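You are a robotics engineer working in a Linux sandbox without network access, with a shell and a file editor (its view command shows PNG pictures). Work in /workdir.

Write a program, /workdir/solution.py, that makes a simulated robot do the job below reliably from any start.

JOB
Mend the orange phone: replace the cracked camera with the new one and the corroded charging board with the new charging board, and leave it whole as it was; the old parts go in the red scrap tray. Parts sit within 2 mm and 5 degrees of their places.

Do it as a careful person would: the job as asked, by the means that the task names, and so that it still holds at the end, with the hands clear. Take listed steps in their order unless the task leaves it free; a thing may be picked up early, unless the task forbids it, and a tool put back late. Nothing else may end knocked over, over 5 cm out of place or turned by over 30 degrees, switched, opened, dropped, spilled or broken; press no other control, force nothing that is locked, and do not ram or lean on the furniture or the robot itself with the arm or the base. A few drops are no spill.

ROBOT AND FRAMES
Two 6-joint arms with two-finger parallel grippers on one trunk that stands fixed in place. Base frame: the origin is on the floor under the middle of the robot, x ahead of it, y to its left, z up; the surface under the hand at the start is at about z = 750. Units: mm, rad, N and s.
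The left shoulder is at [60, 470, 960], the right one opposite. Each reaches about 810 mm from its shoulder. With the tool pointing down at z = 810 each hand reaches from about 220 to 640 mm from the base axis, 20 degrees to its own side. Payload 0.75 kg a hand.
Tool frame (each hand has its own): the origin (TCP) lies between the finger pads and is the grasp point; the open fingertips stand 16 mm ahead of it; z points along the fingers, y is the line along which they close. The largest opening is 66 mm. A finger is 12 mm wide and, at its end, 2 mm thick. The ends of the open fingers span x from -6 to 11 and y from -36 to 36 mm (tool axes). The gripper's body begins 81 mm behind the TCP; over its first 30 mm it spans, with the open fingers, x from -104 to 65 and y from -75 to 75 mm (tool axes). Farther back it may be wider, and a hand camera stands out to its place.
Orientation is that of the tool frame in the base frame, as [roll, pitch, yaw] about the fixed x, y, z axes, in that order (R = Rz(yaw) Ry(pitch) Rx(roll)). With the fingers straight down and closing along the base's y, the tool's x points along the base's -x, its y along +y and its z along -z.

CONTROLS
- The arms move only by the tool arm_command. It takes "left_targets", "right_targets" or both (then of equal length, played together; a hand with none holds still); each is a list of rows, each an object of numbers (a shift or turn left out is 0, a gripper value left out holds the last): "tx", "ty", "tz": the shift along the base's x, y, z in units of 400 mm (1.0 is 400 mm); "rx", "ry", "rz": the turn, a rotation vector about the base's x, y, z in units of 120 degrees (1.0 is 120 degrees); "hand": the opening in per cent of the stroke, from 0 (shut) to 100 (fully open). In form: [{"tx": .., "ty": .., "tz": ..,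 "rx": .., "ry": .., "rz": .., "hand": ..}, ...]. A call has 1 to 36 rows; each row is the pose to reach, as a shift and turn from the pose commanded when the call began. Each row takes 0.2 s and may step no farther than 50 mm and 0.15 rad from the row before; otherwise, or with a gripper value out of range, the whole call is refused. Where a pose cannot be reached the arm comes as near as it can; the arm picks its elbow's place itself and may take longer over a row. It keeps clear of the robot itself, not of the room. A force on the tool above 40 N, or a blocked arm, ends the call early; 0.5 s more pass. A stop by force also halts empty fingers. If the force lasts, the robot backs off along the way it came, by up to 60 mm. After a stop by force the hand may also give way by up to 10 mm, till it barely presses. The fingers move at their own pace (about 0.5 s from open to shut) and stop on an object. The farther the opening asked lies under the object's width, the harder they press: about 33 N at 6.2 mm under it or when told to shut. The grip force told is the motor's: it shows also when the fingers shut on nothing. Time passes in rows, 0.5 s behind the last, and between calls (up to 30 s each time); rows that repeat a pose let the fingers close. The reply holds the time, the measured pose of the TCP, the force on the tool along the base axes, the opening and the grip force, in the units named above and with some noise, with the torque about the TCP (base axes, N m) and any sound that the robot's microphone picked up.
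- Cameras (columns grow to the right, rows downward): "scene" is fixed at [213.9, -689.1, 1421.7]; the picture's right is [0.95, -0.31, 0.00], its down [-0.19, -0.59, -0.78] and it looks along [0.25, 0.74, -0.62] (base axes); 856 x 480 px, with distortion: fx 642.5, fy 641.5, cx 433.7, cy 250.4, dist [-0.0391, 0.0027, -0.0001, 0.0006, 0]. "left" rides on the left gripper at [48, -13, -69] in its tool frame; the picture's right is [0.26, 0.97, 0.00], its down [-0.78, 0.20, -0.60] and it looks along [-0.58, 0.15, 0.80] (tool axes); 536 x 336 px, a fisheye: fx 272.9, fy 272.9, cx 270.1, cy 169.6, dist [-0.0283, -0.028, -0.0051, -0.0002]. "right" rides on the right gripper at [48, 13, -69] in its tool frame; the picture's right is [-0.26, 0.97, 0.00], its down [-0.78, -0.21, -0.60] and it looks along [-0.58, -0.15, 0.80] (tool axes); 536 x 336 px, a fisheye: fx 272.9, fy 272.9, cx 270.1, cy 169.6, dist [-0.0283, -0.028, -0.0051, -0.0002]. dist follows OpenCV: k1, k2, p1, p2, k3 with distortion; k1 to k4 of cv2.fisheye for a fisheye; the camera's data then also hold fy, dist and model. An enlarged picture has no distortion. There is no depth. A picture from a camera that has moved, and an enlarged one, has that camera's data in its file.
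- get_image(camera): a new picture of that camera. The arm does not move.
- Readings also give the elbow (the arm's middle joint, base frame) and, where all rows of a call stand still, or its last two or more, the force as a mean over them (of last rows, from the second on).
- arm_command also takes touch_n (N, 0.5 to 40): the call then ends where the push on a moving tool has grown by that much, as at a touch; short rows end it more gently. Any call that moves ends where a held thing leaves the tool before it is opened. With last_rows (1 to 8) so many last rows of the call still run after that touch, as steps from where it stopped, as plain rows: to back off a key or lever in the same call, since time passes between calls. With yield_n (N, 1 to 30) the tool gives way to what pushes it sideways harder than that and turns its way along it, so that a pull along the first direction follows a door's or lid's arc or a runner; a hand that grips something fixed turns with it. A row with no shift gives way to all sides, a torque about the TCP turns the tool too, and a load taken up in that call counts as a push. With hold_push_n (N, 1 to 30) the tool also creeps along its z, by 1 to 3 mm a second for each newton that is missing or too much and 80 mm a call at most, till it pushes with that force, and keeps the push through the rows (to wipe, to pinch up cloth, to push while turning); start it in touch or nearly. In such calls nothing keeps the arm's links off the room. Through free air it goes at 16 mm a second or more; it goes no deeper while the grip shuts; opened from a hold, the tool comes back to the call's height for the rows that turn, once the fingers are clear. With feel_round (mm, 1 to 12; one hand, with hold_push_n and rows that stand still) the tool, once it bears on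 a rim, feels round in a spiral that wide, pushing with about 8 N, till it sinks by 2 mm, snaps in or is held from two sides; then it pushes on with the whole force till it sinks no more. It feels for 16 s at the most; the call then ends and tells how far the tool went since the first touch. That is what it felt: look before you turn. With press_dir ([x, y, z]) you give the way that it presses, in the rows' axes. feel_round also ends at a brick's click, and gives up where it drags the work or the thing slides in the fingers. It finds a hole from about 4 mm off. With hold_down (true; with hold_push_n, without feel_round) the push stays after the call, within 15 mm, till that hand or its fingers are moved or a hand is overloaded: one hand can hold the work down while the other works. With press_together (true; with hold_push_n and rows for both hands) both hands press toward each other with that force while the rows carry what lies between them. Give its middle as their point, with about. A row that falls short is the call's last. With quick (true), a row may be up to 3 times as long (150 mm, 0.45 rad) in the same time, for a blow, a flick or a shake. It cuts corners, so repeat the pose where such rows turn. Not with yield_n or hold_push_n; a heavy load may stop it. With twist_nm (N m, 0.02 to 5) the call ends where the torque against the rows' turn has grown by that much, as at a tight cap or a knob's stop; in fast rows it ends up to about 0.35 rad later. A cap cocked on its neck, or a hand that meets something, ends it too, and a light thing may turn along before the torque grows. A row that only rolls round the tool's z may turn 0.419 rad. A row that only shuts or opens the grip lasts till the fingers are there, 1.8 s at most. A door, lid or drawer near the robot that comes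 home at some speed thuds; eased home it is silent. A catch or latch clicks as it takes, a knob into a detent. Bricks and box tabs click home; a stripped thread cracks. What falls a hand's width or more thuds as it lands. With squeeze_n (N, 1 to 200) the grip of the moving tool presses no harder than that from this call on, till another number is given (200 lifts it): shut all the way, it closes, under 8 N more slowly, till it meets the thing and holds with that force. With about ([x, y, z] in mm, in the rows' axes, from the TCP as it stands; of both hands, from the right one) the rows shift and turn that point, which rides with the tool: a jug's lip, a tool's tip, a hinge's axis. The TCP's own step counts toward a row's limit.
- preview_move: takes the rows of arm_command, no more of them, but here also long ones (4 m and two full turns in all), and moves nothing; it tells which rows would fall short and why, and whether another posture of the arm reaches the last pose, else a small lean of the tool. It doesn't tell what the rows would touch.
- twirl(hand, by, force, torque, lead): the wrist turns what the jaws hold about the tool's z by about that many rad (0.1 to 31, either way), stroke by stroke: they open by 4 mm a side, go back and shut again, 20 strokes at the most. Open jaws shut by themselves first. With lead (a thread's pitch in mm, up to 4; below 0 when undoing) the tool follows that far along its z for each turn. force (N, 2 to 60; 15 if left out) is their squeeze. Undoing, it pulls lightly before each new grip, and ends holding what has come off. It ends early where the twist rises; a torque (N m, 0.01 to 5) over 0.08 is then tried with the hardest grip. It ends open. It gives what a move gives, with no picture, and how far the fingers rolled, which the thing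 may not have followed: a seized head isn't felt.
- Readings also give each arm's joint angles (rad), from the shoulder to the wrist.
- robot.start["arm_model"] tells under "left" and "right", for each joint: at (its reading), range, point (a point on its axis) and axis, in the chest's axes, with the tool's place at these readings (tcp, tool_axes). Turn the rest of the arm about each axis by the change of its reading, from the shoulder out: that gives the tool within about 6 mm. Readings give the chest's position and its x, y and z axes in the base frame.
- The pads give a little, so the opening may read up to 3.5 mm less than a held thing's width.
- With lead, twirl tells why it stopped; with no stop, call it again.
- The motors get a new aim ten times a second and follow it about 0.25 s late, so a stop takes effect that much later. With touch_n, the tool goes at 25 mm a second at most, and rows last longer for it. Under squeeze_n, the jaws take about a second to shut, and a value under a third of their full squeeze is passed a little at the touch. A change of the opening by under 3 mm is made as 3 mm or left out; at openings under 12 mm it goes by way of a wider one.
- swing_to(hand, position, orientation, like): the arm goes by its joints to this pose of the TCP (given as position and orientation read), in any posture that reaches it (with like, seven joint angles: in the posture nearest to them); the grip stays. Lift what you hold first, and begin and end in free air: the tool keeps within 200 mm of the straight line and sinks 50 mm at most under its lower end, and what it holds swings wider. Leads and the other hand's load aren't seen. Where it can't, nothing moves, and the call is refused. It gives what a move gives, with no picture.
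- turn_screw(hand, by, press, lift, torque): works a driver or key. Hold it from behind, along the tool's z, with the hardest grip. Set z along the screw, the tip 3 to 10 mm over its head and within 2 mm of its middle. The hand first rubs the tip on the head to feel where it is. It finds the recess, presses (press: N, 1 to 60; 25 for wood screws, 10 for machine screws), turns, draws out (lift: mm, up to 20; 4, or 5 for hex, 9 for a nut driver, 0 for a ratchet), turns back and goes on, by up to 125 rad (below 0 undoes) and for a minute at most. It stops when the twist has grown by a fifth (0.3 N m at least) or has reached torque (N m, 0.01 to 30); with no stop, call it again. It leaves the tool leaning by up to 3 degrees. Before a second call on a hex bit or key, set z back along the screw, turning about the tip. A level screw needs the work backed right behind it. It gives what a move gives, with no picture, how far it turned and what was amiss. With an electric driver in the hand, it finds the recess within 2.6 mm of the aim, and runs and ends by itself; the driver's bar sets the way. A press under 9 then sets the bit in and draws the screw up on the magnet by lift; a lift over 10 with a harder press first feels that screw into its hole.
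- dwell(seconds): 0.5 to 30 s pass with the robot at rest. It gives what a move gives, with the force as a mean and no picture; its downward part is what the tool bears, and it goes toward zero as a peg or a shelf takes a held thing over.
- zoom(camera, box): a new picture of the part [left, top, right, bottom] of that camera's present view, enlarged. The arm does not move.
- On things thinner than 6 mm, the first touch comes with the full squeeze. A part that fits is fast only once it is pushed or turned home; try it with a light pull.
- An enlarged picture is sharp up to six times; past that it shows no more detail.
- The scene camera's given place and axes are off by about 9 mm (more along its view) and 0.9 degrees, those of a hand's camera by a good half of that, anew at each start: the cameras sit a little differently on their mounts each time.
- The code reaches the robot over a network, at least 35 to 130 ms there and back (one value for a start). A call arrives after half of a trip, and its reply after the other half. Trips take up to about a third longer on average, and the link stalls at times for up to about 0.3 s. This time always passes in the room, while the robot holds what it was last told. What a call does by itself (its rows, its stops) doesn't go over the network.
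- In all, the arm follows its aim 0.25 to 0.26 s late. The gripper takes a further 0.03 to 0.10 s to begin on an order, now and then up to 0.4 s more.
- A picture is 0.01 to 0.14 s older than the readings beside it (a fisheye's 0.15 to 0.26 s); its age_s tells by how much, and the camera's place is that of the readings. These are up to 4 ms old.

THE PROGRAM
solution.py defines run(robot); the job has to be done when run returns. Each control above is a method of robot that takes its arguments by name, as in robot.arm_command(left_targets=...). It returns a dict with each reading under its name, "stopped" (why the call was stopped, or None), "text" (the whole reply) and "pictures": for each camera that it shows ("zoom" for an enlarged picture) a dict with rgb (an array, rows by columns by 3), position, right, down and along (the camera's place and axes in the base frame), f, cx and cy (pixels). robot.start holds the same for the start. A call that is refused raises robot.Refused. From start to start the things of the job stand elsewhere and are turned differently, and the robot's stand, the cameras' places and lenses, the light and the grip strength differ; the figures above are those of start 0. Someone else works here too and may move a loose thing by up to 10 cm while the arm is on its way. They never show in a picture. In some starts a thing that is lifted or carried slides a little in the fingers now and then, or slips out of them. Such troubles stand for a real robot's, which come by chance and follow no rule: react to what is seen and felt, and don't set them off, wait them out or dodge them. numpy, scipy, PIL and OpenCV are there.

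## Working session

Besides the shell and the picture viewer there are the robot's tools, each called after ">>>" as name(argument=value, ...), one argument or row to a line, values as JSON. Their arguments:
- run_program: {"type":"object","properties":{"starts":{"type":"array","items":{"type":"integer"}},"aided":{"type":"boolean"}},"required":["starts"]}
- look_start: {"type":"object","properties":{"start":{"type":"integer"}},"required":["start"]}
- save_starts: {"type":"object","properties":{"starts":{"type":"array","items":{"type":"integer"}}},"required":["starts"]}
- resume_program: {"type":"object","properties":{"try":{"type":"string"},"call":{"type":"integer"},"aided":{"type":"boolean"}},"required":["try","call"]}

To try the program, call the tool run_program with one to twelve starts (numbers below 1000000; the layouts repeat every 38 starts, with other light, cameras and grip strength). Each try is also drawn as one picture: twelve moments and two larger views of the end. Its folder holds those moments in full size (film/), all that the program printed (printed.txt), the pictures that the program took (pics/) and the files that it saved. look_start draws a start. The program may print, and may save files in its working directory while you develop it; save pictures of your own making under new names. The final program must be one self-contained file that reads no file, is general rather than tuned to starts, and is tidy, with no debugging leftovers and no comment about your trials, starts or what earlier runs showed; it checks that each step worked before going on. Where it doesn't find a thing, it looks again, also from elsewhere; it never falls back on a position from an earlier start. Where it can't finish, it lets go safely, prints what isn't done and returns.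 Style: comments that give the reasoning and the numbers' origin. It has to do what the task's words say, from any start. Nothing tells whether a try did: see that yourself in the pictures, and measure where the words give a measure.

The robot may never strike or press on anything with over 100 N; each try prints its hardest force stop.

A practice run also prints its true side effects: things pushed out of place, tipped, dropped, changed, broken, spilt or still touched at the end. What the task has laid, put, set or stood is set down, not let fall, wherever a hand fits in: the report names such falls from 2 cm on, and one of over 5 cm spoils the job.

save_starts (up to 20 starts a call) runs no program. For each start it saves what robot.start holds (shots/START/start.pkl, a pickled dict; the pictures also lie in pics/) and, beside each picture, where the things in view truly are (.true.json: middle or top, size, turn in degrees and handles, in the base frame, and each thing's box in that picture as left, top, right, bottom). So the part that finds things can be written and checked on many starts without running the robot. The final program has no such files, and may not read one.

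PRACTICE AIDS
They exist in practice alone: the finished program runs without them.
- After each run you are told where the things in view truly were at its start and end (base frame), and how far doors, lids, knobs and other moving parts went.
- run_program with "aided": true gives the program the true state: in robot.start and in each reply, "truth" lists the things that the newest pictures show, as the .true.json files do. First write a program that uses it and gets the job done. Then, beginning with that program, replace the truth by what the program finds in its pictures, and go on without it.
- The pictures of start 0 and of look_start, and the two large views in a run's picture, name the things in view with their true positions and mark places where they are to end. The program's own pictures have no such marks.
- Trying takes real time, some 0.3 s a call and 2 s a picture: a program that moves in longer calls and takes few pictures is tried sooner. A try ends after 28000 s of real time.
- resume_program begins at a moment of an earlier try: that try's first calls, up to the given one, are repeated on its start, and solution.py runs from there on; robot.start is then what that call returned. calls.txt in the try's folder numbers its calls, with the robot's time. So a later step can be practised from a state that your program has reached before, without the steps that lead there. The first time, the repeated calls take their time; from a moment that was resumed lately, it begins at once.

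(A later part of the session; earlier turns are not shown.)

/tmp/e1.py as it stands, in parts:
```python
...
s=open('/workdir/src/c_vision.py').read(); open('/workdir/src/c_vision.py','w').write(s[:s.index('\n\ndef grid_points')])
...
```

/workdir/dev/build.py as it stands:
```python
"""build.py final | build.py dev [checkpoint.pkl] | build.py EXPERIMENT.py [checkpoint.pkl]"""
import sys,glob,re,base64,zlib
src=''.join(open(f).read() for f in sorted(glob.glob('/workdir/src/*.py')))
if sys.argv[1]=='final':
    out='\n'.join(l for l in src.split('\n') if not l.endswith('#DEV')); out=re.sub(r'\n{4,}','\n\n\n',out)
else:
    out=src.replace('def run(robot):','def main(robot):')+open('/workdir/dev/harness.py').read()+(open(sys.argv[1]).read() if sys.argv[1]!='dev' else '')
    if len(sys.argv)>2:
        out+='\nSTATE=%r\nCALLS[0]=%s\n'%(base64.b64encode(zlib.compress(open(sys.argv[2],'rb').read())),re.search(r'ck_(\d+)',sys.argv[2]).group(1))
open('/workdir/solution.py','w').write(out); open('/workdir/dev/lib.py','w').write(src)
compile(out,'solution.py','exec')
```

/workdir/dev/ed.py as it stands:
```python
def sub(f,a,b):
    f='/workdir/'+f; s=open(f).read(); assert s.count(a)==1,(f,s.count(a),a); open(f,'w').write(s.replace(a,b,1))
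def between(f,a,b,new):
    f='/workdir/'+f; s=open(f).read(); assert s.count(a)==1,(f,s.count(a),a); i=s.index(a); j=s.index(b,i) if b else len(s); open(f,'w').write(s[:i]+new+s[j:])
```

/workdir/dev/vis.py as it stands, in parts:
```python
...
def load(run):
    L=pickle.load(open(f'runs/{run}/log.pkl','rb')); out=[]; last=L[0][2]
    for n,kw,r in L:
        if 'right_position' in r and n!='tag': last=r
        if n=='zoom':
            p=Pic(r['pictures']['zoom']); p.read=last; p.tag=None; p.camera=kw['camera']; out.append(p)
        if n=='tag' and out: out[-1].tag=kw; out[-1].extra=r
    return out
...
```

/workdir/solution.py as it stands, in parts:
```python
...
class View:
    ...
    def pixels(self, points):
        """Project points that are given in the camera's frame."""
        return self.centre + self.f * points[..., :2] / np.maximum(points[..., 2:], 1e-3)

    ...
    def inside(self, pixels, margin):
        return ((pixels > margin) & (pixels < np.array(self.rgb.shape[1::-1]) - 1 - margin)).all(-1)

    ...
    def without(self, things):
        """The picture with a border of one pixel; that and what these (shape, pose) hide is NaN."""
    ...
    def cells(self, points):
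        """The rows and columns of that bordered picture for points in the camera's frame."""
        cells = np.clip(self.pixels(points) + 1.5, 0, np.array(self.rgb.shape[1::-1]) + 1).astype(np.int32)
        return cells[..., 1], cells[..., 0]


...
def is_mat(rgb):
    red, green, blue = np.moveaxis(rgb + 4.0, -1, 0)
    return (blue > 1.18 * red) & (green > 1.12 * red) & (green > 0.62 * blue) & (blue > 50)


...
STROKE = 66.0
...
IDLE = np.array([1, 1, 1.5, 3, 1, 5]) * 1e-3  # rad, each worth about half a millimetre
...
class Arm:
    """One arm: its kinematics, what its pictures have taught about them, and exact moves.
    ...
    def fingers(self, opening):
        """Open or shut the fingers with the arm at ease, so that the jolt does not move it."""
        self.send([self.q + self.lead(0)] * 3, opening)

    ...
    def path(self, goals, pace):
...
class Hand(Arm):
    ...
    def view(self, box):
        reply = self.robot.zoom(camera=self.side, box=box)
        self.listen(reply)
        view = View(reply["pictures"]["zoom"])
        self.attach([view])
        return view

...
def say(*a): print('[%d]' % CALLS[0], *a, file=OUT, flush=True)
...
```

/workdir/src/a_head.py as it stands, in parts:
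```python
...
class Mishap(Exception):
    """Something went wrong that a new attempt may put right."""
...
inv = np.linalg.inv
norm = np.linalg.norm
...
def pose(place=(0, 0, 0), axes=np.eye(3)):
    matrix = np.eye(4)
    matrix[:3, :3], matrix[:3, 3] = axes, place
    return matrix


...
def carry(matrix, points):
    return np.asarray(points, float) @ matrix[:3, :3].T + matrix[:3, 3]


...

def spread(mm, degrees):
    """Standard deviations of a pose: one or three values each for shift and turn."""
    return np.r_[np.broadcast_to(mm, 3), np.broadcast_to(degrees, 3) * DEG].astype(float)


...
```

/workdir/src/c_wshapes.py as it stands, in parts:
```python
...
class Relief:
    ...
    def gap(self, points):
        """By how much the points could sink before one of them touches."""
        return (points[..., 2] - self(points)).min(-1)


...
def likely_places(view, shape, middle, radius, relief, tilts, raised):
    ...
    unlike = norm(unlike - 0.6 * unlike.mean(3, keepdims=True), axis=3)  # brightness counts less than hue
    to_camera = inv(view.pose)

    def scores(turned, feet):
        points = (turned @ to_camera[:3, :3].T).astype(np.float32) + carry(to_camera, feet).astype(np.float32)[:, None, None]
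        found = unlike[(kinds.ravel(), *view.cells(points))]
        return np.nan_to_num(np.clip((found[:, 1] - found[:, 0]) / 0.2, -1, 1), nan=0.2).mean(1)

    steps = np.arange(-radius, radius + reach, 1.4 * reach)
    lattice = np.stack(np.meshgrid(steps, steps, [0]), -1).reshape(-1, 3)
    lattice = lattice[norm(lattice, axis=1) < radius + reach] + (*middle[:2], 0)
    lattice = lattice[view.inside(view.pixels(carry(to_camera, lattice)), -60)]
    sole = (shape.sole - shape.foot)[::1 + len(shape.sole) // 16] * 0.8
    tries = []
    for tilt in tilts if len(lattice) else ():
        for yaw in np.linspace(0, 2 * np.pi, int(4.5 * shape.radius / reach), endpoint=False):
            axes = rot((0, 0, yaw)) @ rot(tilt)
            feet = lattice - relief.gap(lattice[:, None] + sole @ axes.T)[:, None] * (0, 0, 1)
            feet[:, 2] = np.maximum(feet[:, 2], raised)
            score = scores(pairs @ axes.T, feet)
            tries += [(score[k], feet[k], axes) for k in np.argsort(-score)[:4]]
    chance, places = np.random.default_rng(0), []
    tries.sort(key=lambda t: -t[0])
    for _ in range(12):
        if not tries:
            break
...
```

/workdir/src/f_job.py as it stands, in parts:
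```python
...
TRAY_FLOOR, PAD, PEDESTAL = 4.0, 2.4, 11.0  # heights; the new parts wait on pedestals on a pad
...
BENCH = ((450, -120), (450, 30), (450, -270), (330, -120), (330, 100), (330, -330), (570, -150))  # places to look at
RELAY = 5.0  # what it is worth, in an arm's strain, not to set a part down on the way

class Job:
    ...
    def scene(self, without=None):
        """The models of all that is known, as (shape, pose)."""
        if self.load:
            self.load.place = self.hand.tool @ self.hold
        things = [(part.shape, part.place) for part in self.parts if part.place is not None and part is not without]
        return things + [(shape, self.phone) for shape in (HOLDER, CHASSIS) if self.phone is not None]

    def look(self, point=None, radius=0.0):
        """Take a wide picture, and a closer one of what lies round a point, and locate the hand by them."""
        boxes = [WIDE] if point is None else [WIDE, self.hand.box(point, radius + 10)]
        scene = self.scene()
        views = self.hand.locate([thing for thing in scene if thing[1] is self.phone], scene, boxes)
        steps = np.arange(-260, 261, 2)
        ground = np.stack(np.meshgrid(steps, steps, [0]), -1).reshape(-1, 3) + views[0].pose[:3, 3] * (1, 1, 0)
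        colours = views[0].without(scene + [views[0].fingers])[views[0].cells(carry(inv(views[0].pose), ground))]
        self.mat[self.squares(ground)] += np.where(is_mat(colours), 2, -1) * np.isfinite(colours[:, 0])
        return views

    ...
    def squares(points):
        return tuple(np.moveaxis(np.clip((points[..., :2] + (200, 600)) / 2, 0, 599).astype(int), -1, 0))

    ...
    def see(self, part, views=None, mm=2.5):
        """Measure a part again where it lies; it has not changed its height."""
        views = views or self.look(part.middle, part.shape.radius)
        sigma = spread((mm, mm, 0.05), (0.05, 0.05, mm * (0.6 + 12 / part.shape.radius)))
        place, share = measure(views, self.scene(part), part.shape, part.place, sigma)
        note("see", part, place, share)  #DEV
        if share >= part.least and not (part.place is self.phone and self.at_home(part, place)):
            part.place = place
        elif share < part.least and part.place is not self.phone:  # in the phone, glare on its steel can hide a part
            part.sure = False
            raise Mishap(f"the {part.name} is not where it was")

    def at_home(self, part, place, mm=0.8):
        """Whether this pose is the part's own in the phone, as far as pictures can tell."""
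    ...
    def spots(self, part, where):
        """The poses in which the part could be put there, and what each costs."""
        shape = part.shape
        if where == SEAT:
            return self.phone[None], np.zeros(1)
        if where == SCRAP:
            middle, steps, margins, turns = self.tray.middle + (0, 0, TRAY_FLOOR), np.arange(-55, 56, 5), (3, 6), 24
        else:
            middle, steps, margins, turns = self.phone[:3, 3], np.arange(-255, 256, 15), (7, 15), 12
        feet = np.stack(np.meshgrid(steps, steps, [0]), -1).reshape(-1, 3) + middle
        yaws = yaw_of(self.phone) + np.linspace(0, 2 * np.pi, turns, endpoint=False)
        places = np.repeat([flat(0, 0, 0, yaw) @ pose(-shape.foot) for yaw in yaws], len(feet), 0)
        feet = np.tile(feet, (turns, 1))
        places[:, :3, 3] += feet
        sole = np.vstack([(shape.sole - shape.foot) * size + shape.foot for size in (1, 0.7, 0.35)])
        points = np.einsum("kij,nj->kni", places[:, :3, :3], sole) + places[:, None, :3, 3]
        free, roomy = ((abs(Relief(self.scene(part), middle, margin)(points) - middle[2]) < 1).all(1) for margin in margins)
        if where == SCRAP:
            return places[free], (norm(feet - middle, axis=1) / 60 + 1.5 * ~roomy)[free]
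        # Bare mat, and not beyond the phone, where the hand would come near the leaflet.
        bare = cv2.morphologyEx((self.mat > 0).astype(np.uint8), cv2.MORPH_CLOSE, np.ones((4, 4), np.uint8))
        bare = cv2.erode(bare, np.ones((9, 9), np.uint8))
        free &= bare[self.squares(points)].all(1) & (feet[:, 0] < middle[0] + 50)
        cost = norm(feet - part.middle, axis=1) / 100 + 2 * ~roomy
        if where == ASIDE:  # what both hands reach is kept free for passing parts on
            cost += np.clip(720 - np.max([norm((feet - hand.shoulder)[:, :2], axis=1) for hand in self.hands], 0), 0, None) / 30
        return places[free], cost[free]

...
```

View /workdir/pics/t.png

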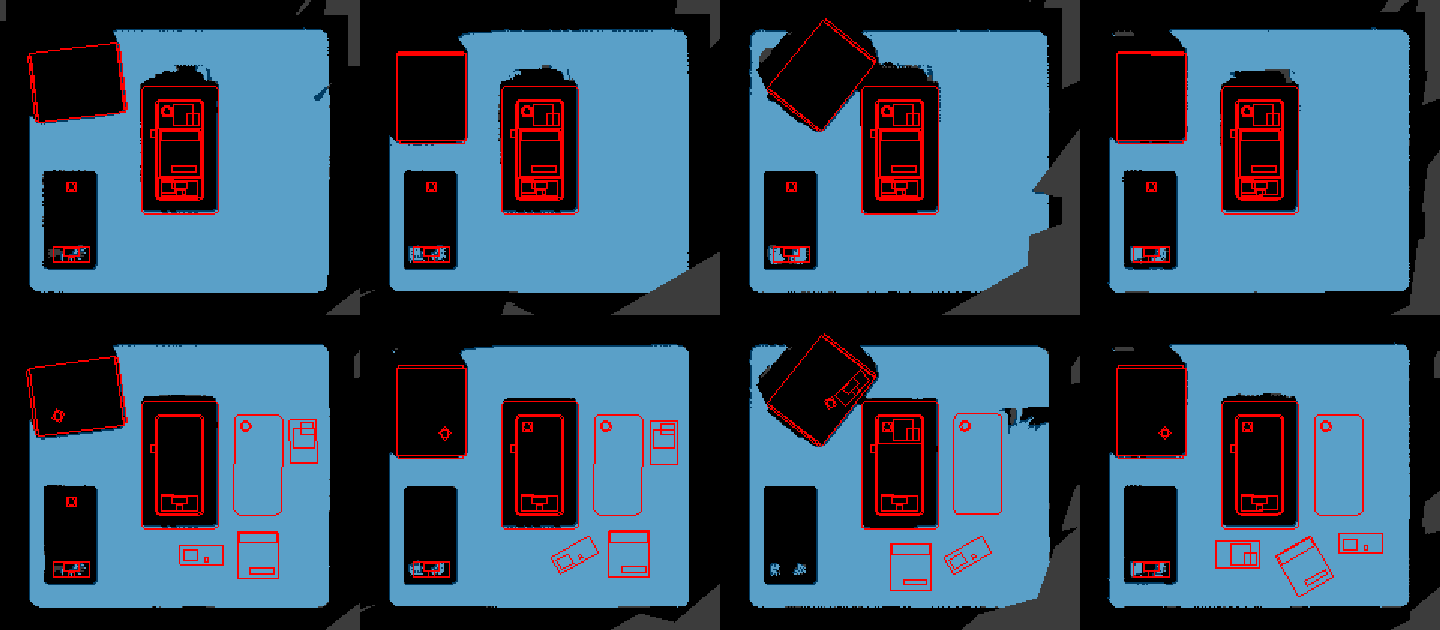

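```bash
cd /workdir && grep -H "TRUTH moved" runs/*/out.txt | cut -c1-170 | head -30; show(){ awk -F'[][]' -v a=$2 -v b=$3 '$2>=a && $2<=b' runs/019_start$1/out.txt | cut -c1-150; echo; }; show 6 105 140 | grep -v -E "spot|squares|settle"; ls runs/019_start6; cat runs/019_start6/printed.txt | head
```

```text
runs/016_start4/out.txt:[85]    TRUTH moved phone back [452.0, -299.0, 779.0] -> [450.0, -298.0, 753.0] -90.0 0
runs/016_start4/out.txt:[105]    TRUTH moved slim battery [445.0, -194.0, 786.0] -> [445.0, -195.0, 798.0] -90.0 0
runs/016_start4/out.txt:[108]    TRUTH moved slim battery [445.0, -195.0, 798.0] -> [317.0, -209.0, 779.0] -90.0 1
runs/016_start4/out.txt:[115]    TRUTH moved slim battery [317.0, -209.0, 779.0] -> [315.0, -208.0, 752.0] -90.0 0
runs/016_start4/out.txt:[140]    TRUTH moved speaker housing [332.0, -282.0, 779.0] -> [329.0, -284.0, 753.0] -60.0 0
runs/016_start4/out.txt:[177]    TRUTH moved mainboard cover [349.0, -358.0, 781.0] -> [345.0, -360.0, 753.0] 0.0 0
runs/016_start4/out.txt:[212]    TRUTH moved cracked camera [488.0, -67.0, 780.0] -> [492.0, -70.0, 757.0] -60.0 0
runs/016_start4/out.txt:[278]    TRUTH moved corroded charging board [539.0, -47.0, 776.0] -> [540.0, -44.0, 756.0] -45.0 0
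runs/016_start4/out.txt:[318]    TRUTH moved new charging board [428.0, -194.0, 792.0] -> [428.0, -194.0, 785.0] -90.0 0
runs/016_start4/out.txt:[437]    TRUTH moved speaker housing [400.0, -194.0, 793.0] -> [399.0, -194.0, 786.0] -91.0 0
runs/016_start4/out.txt:[456]    TRUTH moved slim battery [316.0, -208.0, 753.0] -> [315.0, -209.0, 766.0] -90.0 0
runs/016_start4/out.txt:[459]    TRUTH moved slim battery [315.0, -209.0, 766.0] -> [440.0, -197.0, 793.0] -90.0 1
runs/016_start4/out.txt:[480]    TRUTH moved slim battery [445.0, -194.0, 793.0] -> [445.0, -194.0, 786.0] -90.0 0
runs/019_start6/out.txt:[135]    TRUTH moved phone back [451.0, -299.0, 753.0] -> [456.0, -356.0, 753.0] -88.0 0
[107] located right [ 404.67 -188.14   74.56] [ 0.05 -0.13  0.28] [ 0.    0.21 -0.11] 0.87
[107] see speaker housing [-50.71  -0.04  33.18] yaw 0.1 tilt 0.0 off [-0.06 -0.04  0.08] |true [-51.   0.  33.] 0 0 0.87
[110] located right [ 405.04 -187.61   61.31] [-0.02 -0.31  0.05] [-0.07 -0.07  0.02] 0.86
[110] see speaker housing [-50.71  -0.02  33.18] yaw 0.1 tilt 0.1 off [-0.06 -0.02  0.08] |true [-51.   0.  33.] 0 0 0.88
[115]    down [-0.46 -0.51  0.42] [-0.15  0.28  0.11]
[116] gripped 57.0 [0.02 0.38 0.18]
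[118] located right [ 404.37 -187.3    51.38] [-0.15  0.04 -0.23] [0.26 0.04 0.24] 0.82
[118] load speaker housing [-50.82  -0.25  33.17] yaw 0.4 tilt 0.5 off [-0.17 -0.25  0.07] |true [-51.   0.  33.] 0 0 0.90 [-0.08 -0.18  0.12  0.02 -0
[119]    TEXT ['heard: pop']
[122] located right [ 404.76 -187.34   65.12] [-0.15  0.02 -0.07] [ 0.05 -0.11 -0.02] 0.82
[122] load speaker housing [-50.32  -0.29  46.86] yaw 0.4 tilt 0.8 off [ 0.33 -0.29 13.76] |true [-50.   0.  47.] 0 0 0.90 [ 0.03 -0.01 -0.04 -0.02 -0
[125] located right [ 336.49 -274.24   44.25] [ 0.31  0.59 -0.07] [-0.11  0.01  0.04] 0.79
[125] load speaker housing [-118.04  -88.62   25.96] yaw 30.1 tilt 0.5 |true [-119.  -89.   26.] 30 0 0.92 [ 0.07 -0.01 -0.06 -0.15 -0.13  0.01]
[129] laid -0.3650942670637818
[133] located right [ 334.75 -275.13   41.31] [0.27 0.01 0.12] [-0.07 -0.04 -0.05] 0.78
[133] see speaker housing [-120.51  -90.9    -0.01] yaw 30.2 tilt 0.1 |true [-121.  -91.    0.] 30 0 0.87
[133] ==== STEP 9 mainboard cover aside real 359
[133] PLAN aside right grip [46.  0.] 0 lean 0 mainboard cover [-120.08   59.84    0.  ] yaw -0.0 tilt 0.0  4.1
[135]    TRUTH moved phone back [451.0, -299.0, 753.0] -> [456.0, -356.0, 753.0] -88.0 0
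[136] located right [ 500.93 -188.21   75.61] [-0.83 -0.89  0.29] [ 0.22  0.15 -0.03] 0.91
[136] see mainboard cover [46.03 -0.02 33.02] yaw 0.1 tilt 0.0 off [ 0.03 -0.02 -0.08] |true [46.  0. 33.] 0 0 0.97
[139] located right [ 501.13 -188.5    60.91] [-0.01 -0.24 -0.29] [ 0.04 -0.01 -0.12] 0.94
[139] see mainboard cover [46.02 -0.   33.1 ] yaw 0.0 tilt 0.1 off [ 0.02 -0.    0.  ] |true [46.  0. 33.] 0 0 0.97

calls.txt
ck_104.pkl
ck_133.pkl
ck_160.pkl
ck_194.pkl
ck_228.pkl
ck_253.pkl
ck_281.pkl
ck_311.pkl
ck_360.pkl
ck_401.pkl
ck_51.pkl
ck_79.pkl
film
film.png
log.pkl
out.txt
pics
printed.txt
solution.py
Trying again: the cracked camera has come to rest on something
Trying again: the phone back is not where it was
Trying again: stopped in row 20 (right hand): the held thing left the tool; the commanded pose is now the measured one
The phone is mended.
```

```bash
cd /workdir && grep -n "self.mat\b\|self.mat\[" src/f_job.py && grep -n "meshgrid" src/*.py && diff -rq src /tmp/src_bak4; show(){ awk -F'[][]' -v a=$2 -v b=$3 '$2>=a && $2<=b' runs/019_start$1/out.txt | cut -c1-150; echo; }; show 6 401 450 | grep -v -E "squares|settle|located" | head -40
```

```text
76:        self.mat = np.zeros((600, 600), int)  # the pictures' votes for bare mat, in squares of 2 mm
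95:        self.mat[self.squares(ground)] += np.where(is_mat(colours), 2, -1) * np.isfinite(colours[:, 0])
292:        bare = cv2.morphologyEx((self.mat > 0).astype(np.uint8), cv2.MORPH_CLOSE, np.ones((4, 4), np.uint8))
src/c_wshapes.py:169:    lattice = np.stack(np.meshgrid(steps, steps, [0]), -1).reshape(-1, 3)
src/f_job.py:93:        ground = np.stack(np.meshgrid(steps, steps, [0]), -1).reshape(-1, 3) + views[0].pose[:3, 3] * (1, 1, 0)
src/f_job.py:281:        feet = np.stack(np.meshgrid(steps, steps, [0]), -1).reshape(-1, 3) + middle
Files src/c_vision.py and /tmp/src_bak4/c_vision.py differ
Files src/c_wshapes.py and /tmp/src_bak4/c_wshapes.py differ
Files src/c_xmodel.py and /tmp/src_bak4/c_xmodel.py differ
Files src/e_hand.py and /tmp/src_bak4/e_hand.py differ
Files src/f_job.py and /tmp/src_bak4/f_job.py differ
[401] see battery [-4.96  0.08 33.46] yaw 0.1 tilt 0.1 off [ 0.04  0.08 -0.04] |true [-5.  0. 34.] 0 0 0.93
[401] ==== STEP 1 phone back in the phone real 893
[401] PLAN in the phone right grip [0. 0.] 0 lean 0 phone back [ 0.   0.  33.1] yaw 0.0 tilt 0.0 off [0. 0. 0.]  0.1
[405] see phone back [ -0.19 -97.93  -0.27] yaw 2.4 tilt 0.0 |true [   6. -162.    0.] 2 0 0.34
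[405] MISHAP the phone back is not where it was
[414] spot phone back [   7.06 -161.51   -0.86] yaw 2.2 tilt 0.5 |true [   6. -162.    0.] 2 0 1.00 0.60
[414] spot phone back [   7.13 -140.81    0.77] yaw -18.8 tilt 0.2 |true [   6. -162.    0.] 2 0 0.18 0.41
[414] spot phone back [  3.89 -88.32  33.51] yaw -67.6 tilt 0.1 |true [   6. -162.    0.] 2 0 0.09 0.31
[414] spot phone back [ -25.82 -104.41    8.57] yaw 85.5 tilt 0.1 |true [   6. -162.    0.] 2 0 0.14 0.30
[414] spot phone back [-17.59 -81.45  37.74] yaw 110.4 tilt 0.2 |true [   6. -162.    0.] 2 0 0.08 0.28
[414] inspected phone back [   6.3  -161.23   -0.68] yaw 2.3 tilt 0.6 |true [   6. -162.    0.] 2 0 1.00
[414] PLAN in the phone right grip [0. 0.] 0 lean 0 phone back [ 0.   0.  33.1] yaw 0.0 tilt 0.0 off [0. 0. 0.]  0.1
[418] see phone back [   6.71 -161.2    -0.3 ] yaw 2.2 tilt 0.1 |true [   6. -162.    0.] 2 0 0.94
[421] see phone back [   6.77 -161.28   -0.58] yaw 2.2 tilt 0.1 |true [   6. -162.    0.] 2 0 0.96
[424]    down [-1.9  -0.15 -0.51] [-0.17  0.55 -0.18]
[427] gripped 62.7 [0.7  0.19 0.06]
[429] load phone back [   7.   -161.19   -0.75] yaw 2.4 tilt 0.5 |true [   7. -161.    0.] 2 0 0.98 [-0.68 -0.09 -0.09  0.24 -0.13  0.23]
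[433] load phone back [   6.5  -161.69   12.66] yaw 2.4 tilt 0.5 |true [   6. -162.   14.] 2 0 0.97 [-0.03 -0.04 -0.16  0.19 -0.07  0.01]
[434]    TEXT ['stopped in row 20 (right hand): the held thing left the tool; the commanded pose is now the measured one']
[434] MISHAP stopped in row 20 (right hand): the held thing left the tool; the commanded pose is now the measured one
[444] spot phone back [  0.77 -12.82  36.89] yaw 1.5 tilt 0.5 off [  0.77 -12.82   3.79] |true [  1. -12.  31.] 2 7 0.59 0.85
[444] spot phone back [ 0.14 -8.16 40.68] yaw 0.8 tilt 2.4 off [ 0.14 -8.16  7.58] |true [  1. -12.  31.] 2 7 0.51 0.81
[444] spot phone back [  0.21 -12.86  37.42] yaw -178.6 tilt 0.7 off [  0.21 -12.86   4.32] |true [  1. -12.  31.] 2 7 0.41 0.78
[444] spot phone back [-27.38 -13.55  36.54] yaw -178.8 tilt 1.3 |true [  1. -12.  31.] 2 7 0.42 0.59
[444] spot phone back [-0.34  3.11 37.73] yaw 172.5 tilt 1.5 off [-0.34  3.11  4.63] |true [  1. -12.  31.] 2 7 0.21 0.57
[444] inspected phone back [ 1.62 -7.87 42.99] yaw 1.5 tilt 4.2 off [ 1.62 -7.87  9.89] |true [  1. -12.  31.] 2 7 0.35
[447] spot phone back [77.24 96.92 19.04] yaw 140.4 tilt 2.4 |true [  1. -12.  31.] 2 7 0.65 0.74
[447] spot phone back [ -2.02 -14.16  40.93] yaw 2.6 tilt 2.9 |true [  1. -12.  31.] 2 7 0.61 0.72
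[447] spot phone back [ -2.15 -14.29  41.67] yaw -177.5 tilt 2.2 |true [  1. -12.  31.] 2 7 0.49 0.68
[447] spot phone back [69.89 63.17 37.55] yaw 141.5 tilt 0.5 |true [  1. -12.  31.] 2 7 0.40 0.64
[447] spot phone back [69.36 83.45 18.4 ] yaw 114.7 tilt 1.4 |true [  1. -12.  31.] 2 7 0.23 0.60
[447] spot phone back [ -1.94 -14.12  40.76] yaw 2.6 tilt 3.1 |true [  1. -12.  31.] 2 7 0.61 0.80
[447] spot phone back [77.79 97.23 18.6 ] yaw 140.1 tilt 2.4 |true [  1. -12.  31.] 2 7 0.65 0.77
[447] spot phone back [ -2.12 -14.23  41.39] yaw -177.5 tilt 2.4 |true [  1. -12.  31.] 2 7 0.49 0.73
[447] spot phone back [58.78 71.99 37.41] yaw 141.4 tilt 0.5 |true [  1. -12.  31.] 2 7 0.26 0.63
[447] spot phone back [69.06 83.26 18.85] yaw 115.9 tilt 0.7 |true [  1. -12.  31.] 2 7 0.21 0.62
```

```bash
cd /workdir && show(){ awk -F'[][]' -v a=$2 -v b=$3 '$2>=a && $2<=b' runs/019_start$1/out.txt | cut -c1-150; echo; }; show 6 448 600 | grep -v -E "squares|settle|located|spot" | head -40; show 5 320 350 | grep -v -E "squares|settle|located|spot" | head; show 3 750 790 | grep -v -E "squares|settle|located|spot" | head
```

```text
[453] inspected phone back [75.74 99.05 20.43] yaw 141.3 tilt 1.6 |true [  1. -12.  31.] 2 7 0.39
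[459] inspected phone back [  1.02 -11.85  34.43] yaw 1.7 tilt 7.3 off [  1.02 -11.85   1.33] |true [  1. -12.  31.] 2 7 0.86
[459] PLAN in the phone right grip [0. 0.] 0 lean 0 phone back [ 0.   0.  33.1] yaw 0.0 tilt 0.0 off [0. 0. 0.]  0.4
[463] see phone back [  1.34 -11.64  34.35] yaw 1.5 tilt 7.2 off [  1.34 -11.64   1.25] |true [  1. -12.  31.] 2 7 0.94
[466] see phone back [  1.34 -11.6   34.19] yaw 1.4 tilt 7.2 off [  1.34 -11.6    1.09] |true [  1. -12.  31.] 2 7 0.95
[469]    down [-0.97 -0.49  0.74] [-0.07  0.57 -0.03]
[470] gripped 62.7 [-0.49 -0.41 -0.27]
[472] load phone back [  0.57 -12.22  34.4 ] yaw 1.7 tilt 7.2 off [  0.57 -12.22   1.3 ] |true [  0. -13.  31.] 2 7 0.96 [-0.4  -0.06  0.54  0.    0.1
[476] load phone back [ -0.71 -12.45  46.52] yaw 1.5 tilt 7.2 |true [ -1. -13.  43.] 2 7 0.95 [ 0.01  0.02  0.05  0.07  0.05 -0.02]
[480] load phone back [ 0.13 -0.14 43.59] yaw 0.2 tilt 0.1 off [ 0.13 -0.14 10.49] |true [ 0.  0. 44.] 0 0 0.98 [-0.07 -0.03 -0.09 -0.05 -0.16  0.06]
[483] load phone back [ 0.99 -0.06 40.01] yaw 0.2 tilt 0.2 off [ 0.99 -0.06  6.91] |true [ 1.  0. 41.] 0 0 0.98 [ 0.   -0.    0.01 -0.02  0.01  0.01]
[485] sunk phone back [ 0.11  0.03 33.56] yaw 0.1 tilt 0.0 off [0.11 0.03 0.46] |true [ 1.  0. 41.] 0 0 0.00
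[486] bear 5 [ 0.21  0.09 -0.22] [-0.9 -0.2  5.7]
[487] bear 9 [ 0.31  0.18 -0.53] [ 4.8  3.2 12.7]
[490] load phone back [ 0.4  -0.09 33.67] yaw 0.3 tilt 0.3 off [ 0.4  -0.09  0.57] |true [ 0.  0. 34.] 0 0 0.93 [-0.02 -0.01 -0.    0.03 -0.1   0.02]
[498] bear 12 [-0.1   0.09 -0.32] [ 1.2  0.4 15.6]
[499]    TEXT ['heard: snap']
[499] bear 20 [-0.49 -0.12 -1.61] [-1.  -0.1 20.5]
[503] see phone back [-0.03  0.05 33.02] yaw 0.2 tilt 0.1 off [-0.03  0.05 -0.08] |true [ 0.  0. 33.] 0 0 0.90
[505] real time 1099

[321] load corroded charging board [-22.08   0.04  32.95] yaw -0.0 tilt 0.3 off [-0.23  0.04  0.15] |true [-22.   0.  33.] 0 0 0.87 [-0.24  0.07  0.13
[322]    TEXT ['stopped in row 4 (right hand): the held thing left the tool; the commanded pose is now the measured one']
[322] MISHAP stopped in row 4 (right hand): the held thing left the tool; the commanded pose is now the measured one
[332] inspected corroded charging board [-22.13   0.03  32.96] yaw -0.0 tilt 0.1 off [-0.28  0.03  0.16] |true [-22.   0.  33.] 0 0 0.93
[332] PLAN in the scrap tray right grip [-48.   0.] 0 lean 6 corroded charging board [113.55  97.33   3.98] yaw 60.0 tilt 0.0  3.7
[335] see corroded charging board [-22.05   0.03  32.95] yaw 0.0 tilt 0.2 off [-0.2   0.03  0.15] |true [-22.   0.  33.] 0 0 0.88
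[338] see corroded charging board [-22.24   0.04  32.98] yaw -0.0 tilt 0.2 off [-0.39  0.04  0.18] |true [-22.   0.  33.] 0 0 0.92
[340]    down [-0.14 -0.88  0.34] [-0.14  0.28 -0.32]
[341]    TEXT ['heard: pop']
[341] gripped 18.8 [-0.03  0.72  0.09]
[751] load battery [-121.8  -103.86   12.39] yaw -0.4 tilt 0.4 |true [-122. -104.   13.] 0 0 0.93 [ 0.06 -0.02 -0.1   0.04 -0.2   0.03]
[752]    TEXT ['stopped in row 17 (right hand): the held thing left the tool; the commanded pose is now the measured one']
[752] MISHAP stopped in row 17 (right hand): the held thing left the tool; the commanded pose is now the measured one
[762] inspected battery [-14.9   -9.8   46.83] yaw 1.6 tilt 6.3 |true [-31. -24.  34.] 1 6 0.46
[773] inspected battery [-31.69 -24.2   37.76] yaw 0.8 tilt 6.7 |true [-31. -24.  34.] 1 6 0.90
[773] PLAN in the phone right grip [-5.  0.] 0 lean 6 battery [-5.   0.  33.5] yaw -0.0 tilt 0.0 off [-0.  0.  0.]  0.4
[776] see battery [-31.29 -24.25  37.52] yaw 0.9 tilt 6.7 |true [-31. -24.  34.] 1 6 0.94
[779] see battery [-31.36 -24.27  37.43] yaw 0.9 tilt 6.7 |true [-31. -24.  34.] 1 6 0.92
[782]    down [0.98 0.74 2.09] [ 0.25 -0.29  0.05]
[784] gripped 52.7 [ 0.78  0.72 -0.1 ]
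```

```bash
cd /workdir && cat > /tmp/e3.py <<'E'
import sys; sys.path.insert(0,'/workdir/dev')
from ed import *
sub('src/a_head.py','''def spread(mm, degrees):''','''def lattice(middle, half, step):
    """Level points in rows and columns round a middle."""
    steps = step * np.arange(-(half // step), half // step + 1)
    return np.stack(np.meshgrid(steps, steps, [0]), -1).reshape(-1, 3) + middle


def spread(mm, degrees):''')
between('src/c_wshapes.py','    steps = np.arange(-radius, radius + reach','    sole = (shape.sole','''    spots = lattice(middle * (1, 1, 0), radius + reach, 1.4 * reach)
    spots = spots[(norm((spots - middle)[:, :2], axis=1) < radius + reach) & view.inside(view.pixels(carry(to_camera, spots)), -60)]
''')
sub('src/c_wshapes.py','if len(lattice) else','if len(spots) else')
sub('src/c_wshapes.py','feet = lattice - relief.gap(lattice[:, None]','feet = spots - relief.gap(spots[:, None]')
between('src/f_job.py','        steps = np.arange(-260, 261, 2)','        return views','''        ground = lattice(views[0].pose[:3, 3] * (1, 1, 0), 260, 2)
        colours = views[0].without(scene + [views[0].fingers])[views[0].cells(carry(inv(views[0].pose), ground))]
        self.mat[self.squares(ground)] += np.where(is_mat(colours), 2, -1) * np.isfinite(colours[:, 0])
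        self.mat = np.clip(self.mat, -VOTES, VOTES)
''')
sub('src/f_job.py','''            middle, steps, margins, turns = self.tray.middle + (0, 0, TRAY_FLOOR), np.arange(-55, 56, 5), (3, 6), 24
        else:
            middle, steps, margins, turns = self.phone[:3, 3], np.arange(-255, 256, 15), (7, 15), 12
        feet = np.stack(np.meshgrid(steps, steps, [0]), -1).reshape(-1, 3) + middle
''','''            middle, extent, margins, turns = self.tray.middle + (0, 0, TRAY_FLOOR), (55, 5), (3, 6), 24
        else:
            middle, extent, margins, turns = self.phone[:3, 3], (255, 15), (7, 15), 12
        feet = lattice(middle, *extent)
''')
sub('src/f_job.py','''            part.sure = False
            raise Mishap(f"the {part.name} has come to rest on something")
''','''            part.sure = False
            self.mat[self.squares(lattice(part.middle, 0.7 * part.shape.radius + 4, 1))] = -VOTES
            raise Mishap(f"the {part.name} has come to rest on something")
''')
sub('src/f_job.py','''RELAY = 5.0''','''VOTES = 4  # the most that old pictures count for or against bare mat, since things may be moved
RELAY = 5.0''')
E
python3 /tmp/e3.py; grep -n "lattice" src/*.py | cut -c1-140
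cat > dev/drops.py <<'E'


# ---- experiment: let go of loads at random moments, to practise the recovery
import os
_rng = np.random.default_rng(int(abs(hash(os.getcwd())) % 2**31))
_follow = Arm.follow; _travel = Job.travel; ARMED = [False]; DROPS = [0]
def _jtravel(s, goal, opening=None):
    ARMED[0] = s.load is not None and DROPS[0] < 5 and _rng.random() < 0.3
    try: _travel(s, goal, opening)
    finally: ARMED[0] = False
def _afollow(s, path, opening=None, free=True, least=IDLE):
    if ARMED[0] and len(path) > 3:
        ARMED[0] = False; DROPS[0] += 1; job = JOB[0]
        _follow(s, path[:_rng.integers(2, len(path))], opening, free, least)
        job.scene(); say('DROP', job.load.name, job.load.middle - job.phone[:3, 3])
        s.fingers(min(STROKE, s.opening + 6)); s.fingers(0)
        raise Mishap('dropped on purpose')
    _follow(s, path, opening, free, least)
Job.travel = _jtravel; Arm.follow = _afollow
E
python3 dev/build.py dev/drops.py && python3 -m pyflakes solution.py 2>/dev/null | head
```

```text
src/a_head.py:86:def lattice(middle, half, step):
src/c_wshapes.py:153:    Every place and turn is tried on a lattice, resting on the relief. A pair of probes scores
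src/c_wshapes.py:168:    spots = lattice(middle * (1, 1, 0), radius + reach, 1.4 * reach)
src/f_job.py:93:        ground = lattice(views[0].pose[:3, 3] * (1, 1, 0), 260, 2)
src/f_job.py:282:        feet = lattice(middle, *extent)
src/f_job.py:437:            self.mat[self.squares(lattice(part.middle, 0.7 * part.shape.radius + 4, 1))] = -VOTES
```

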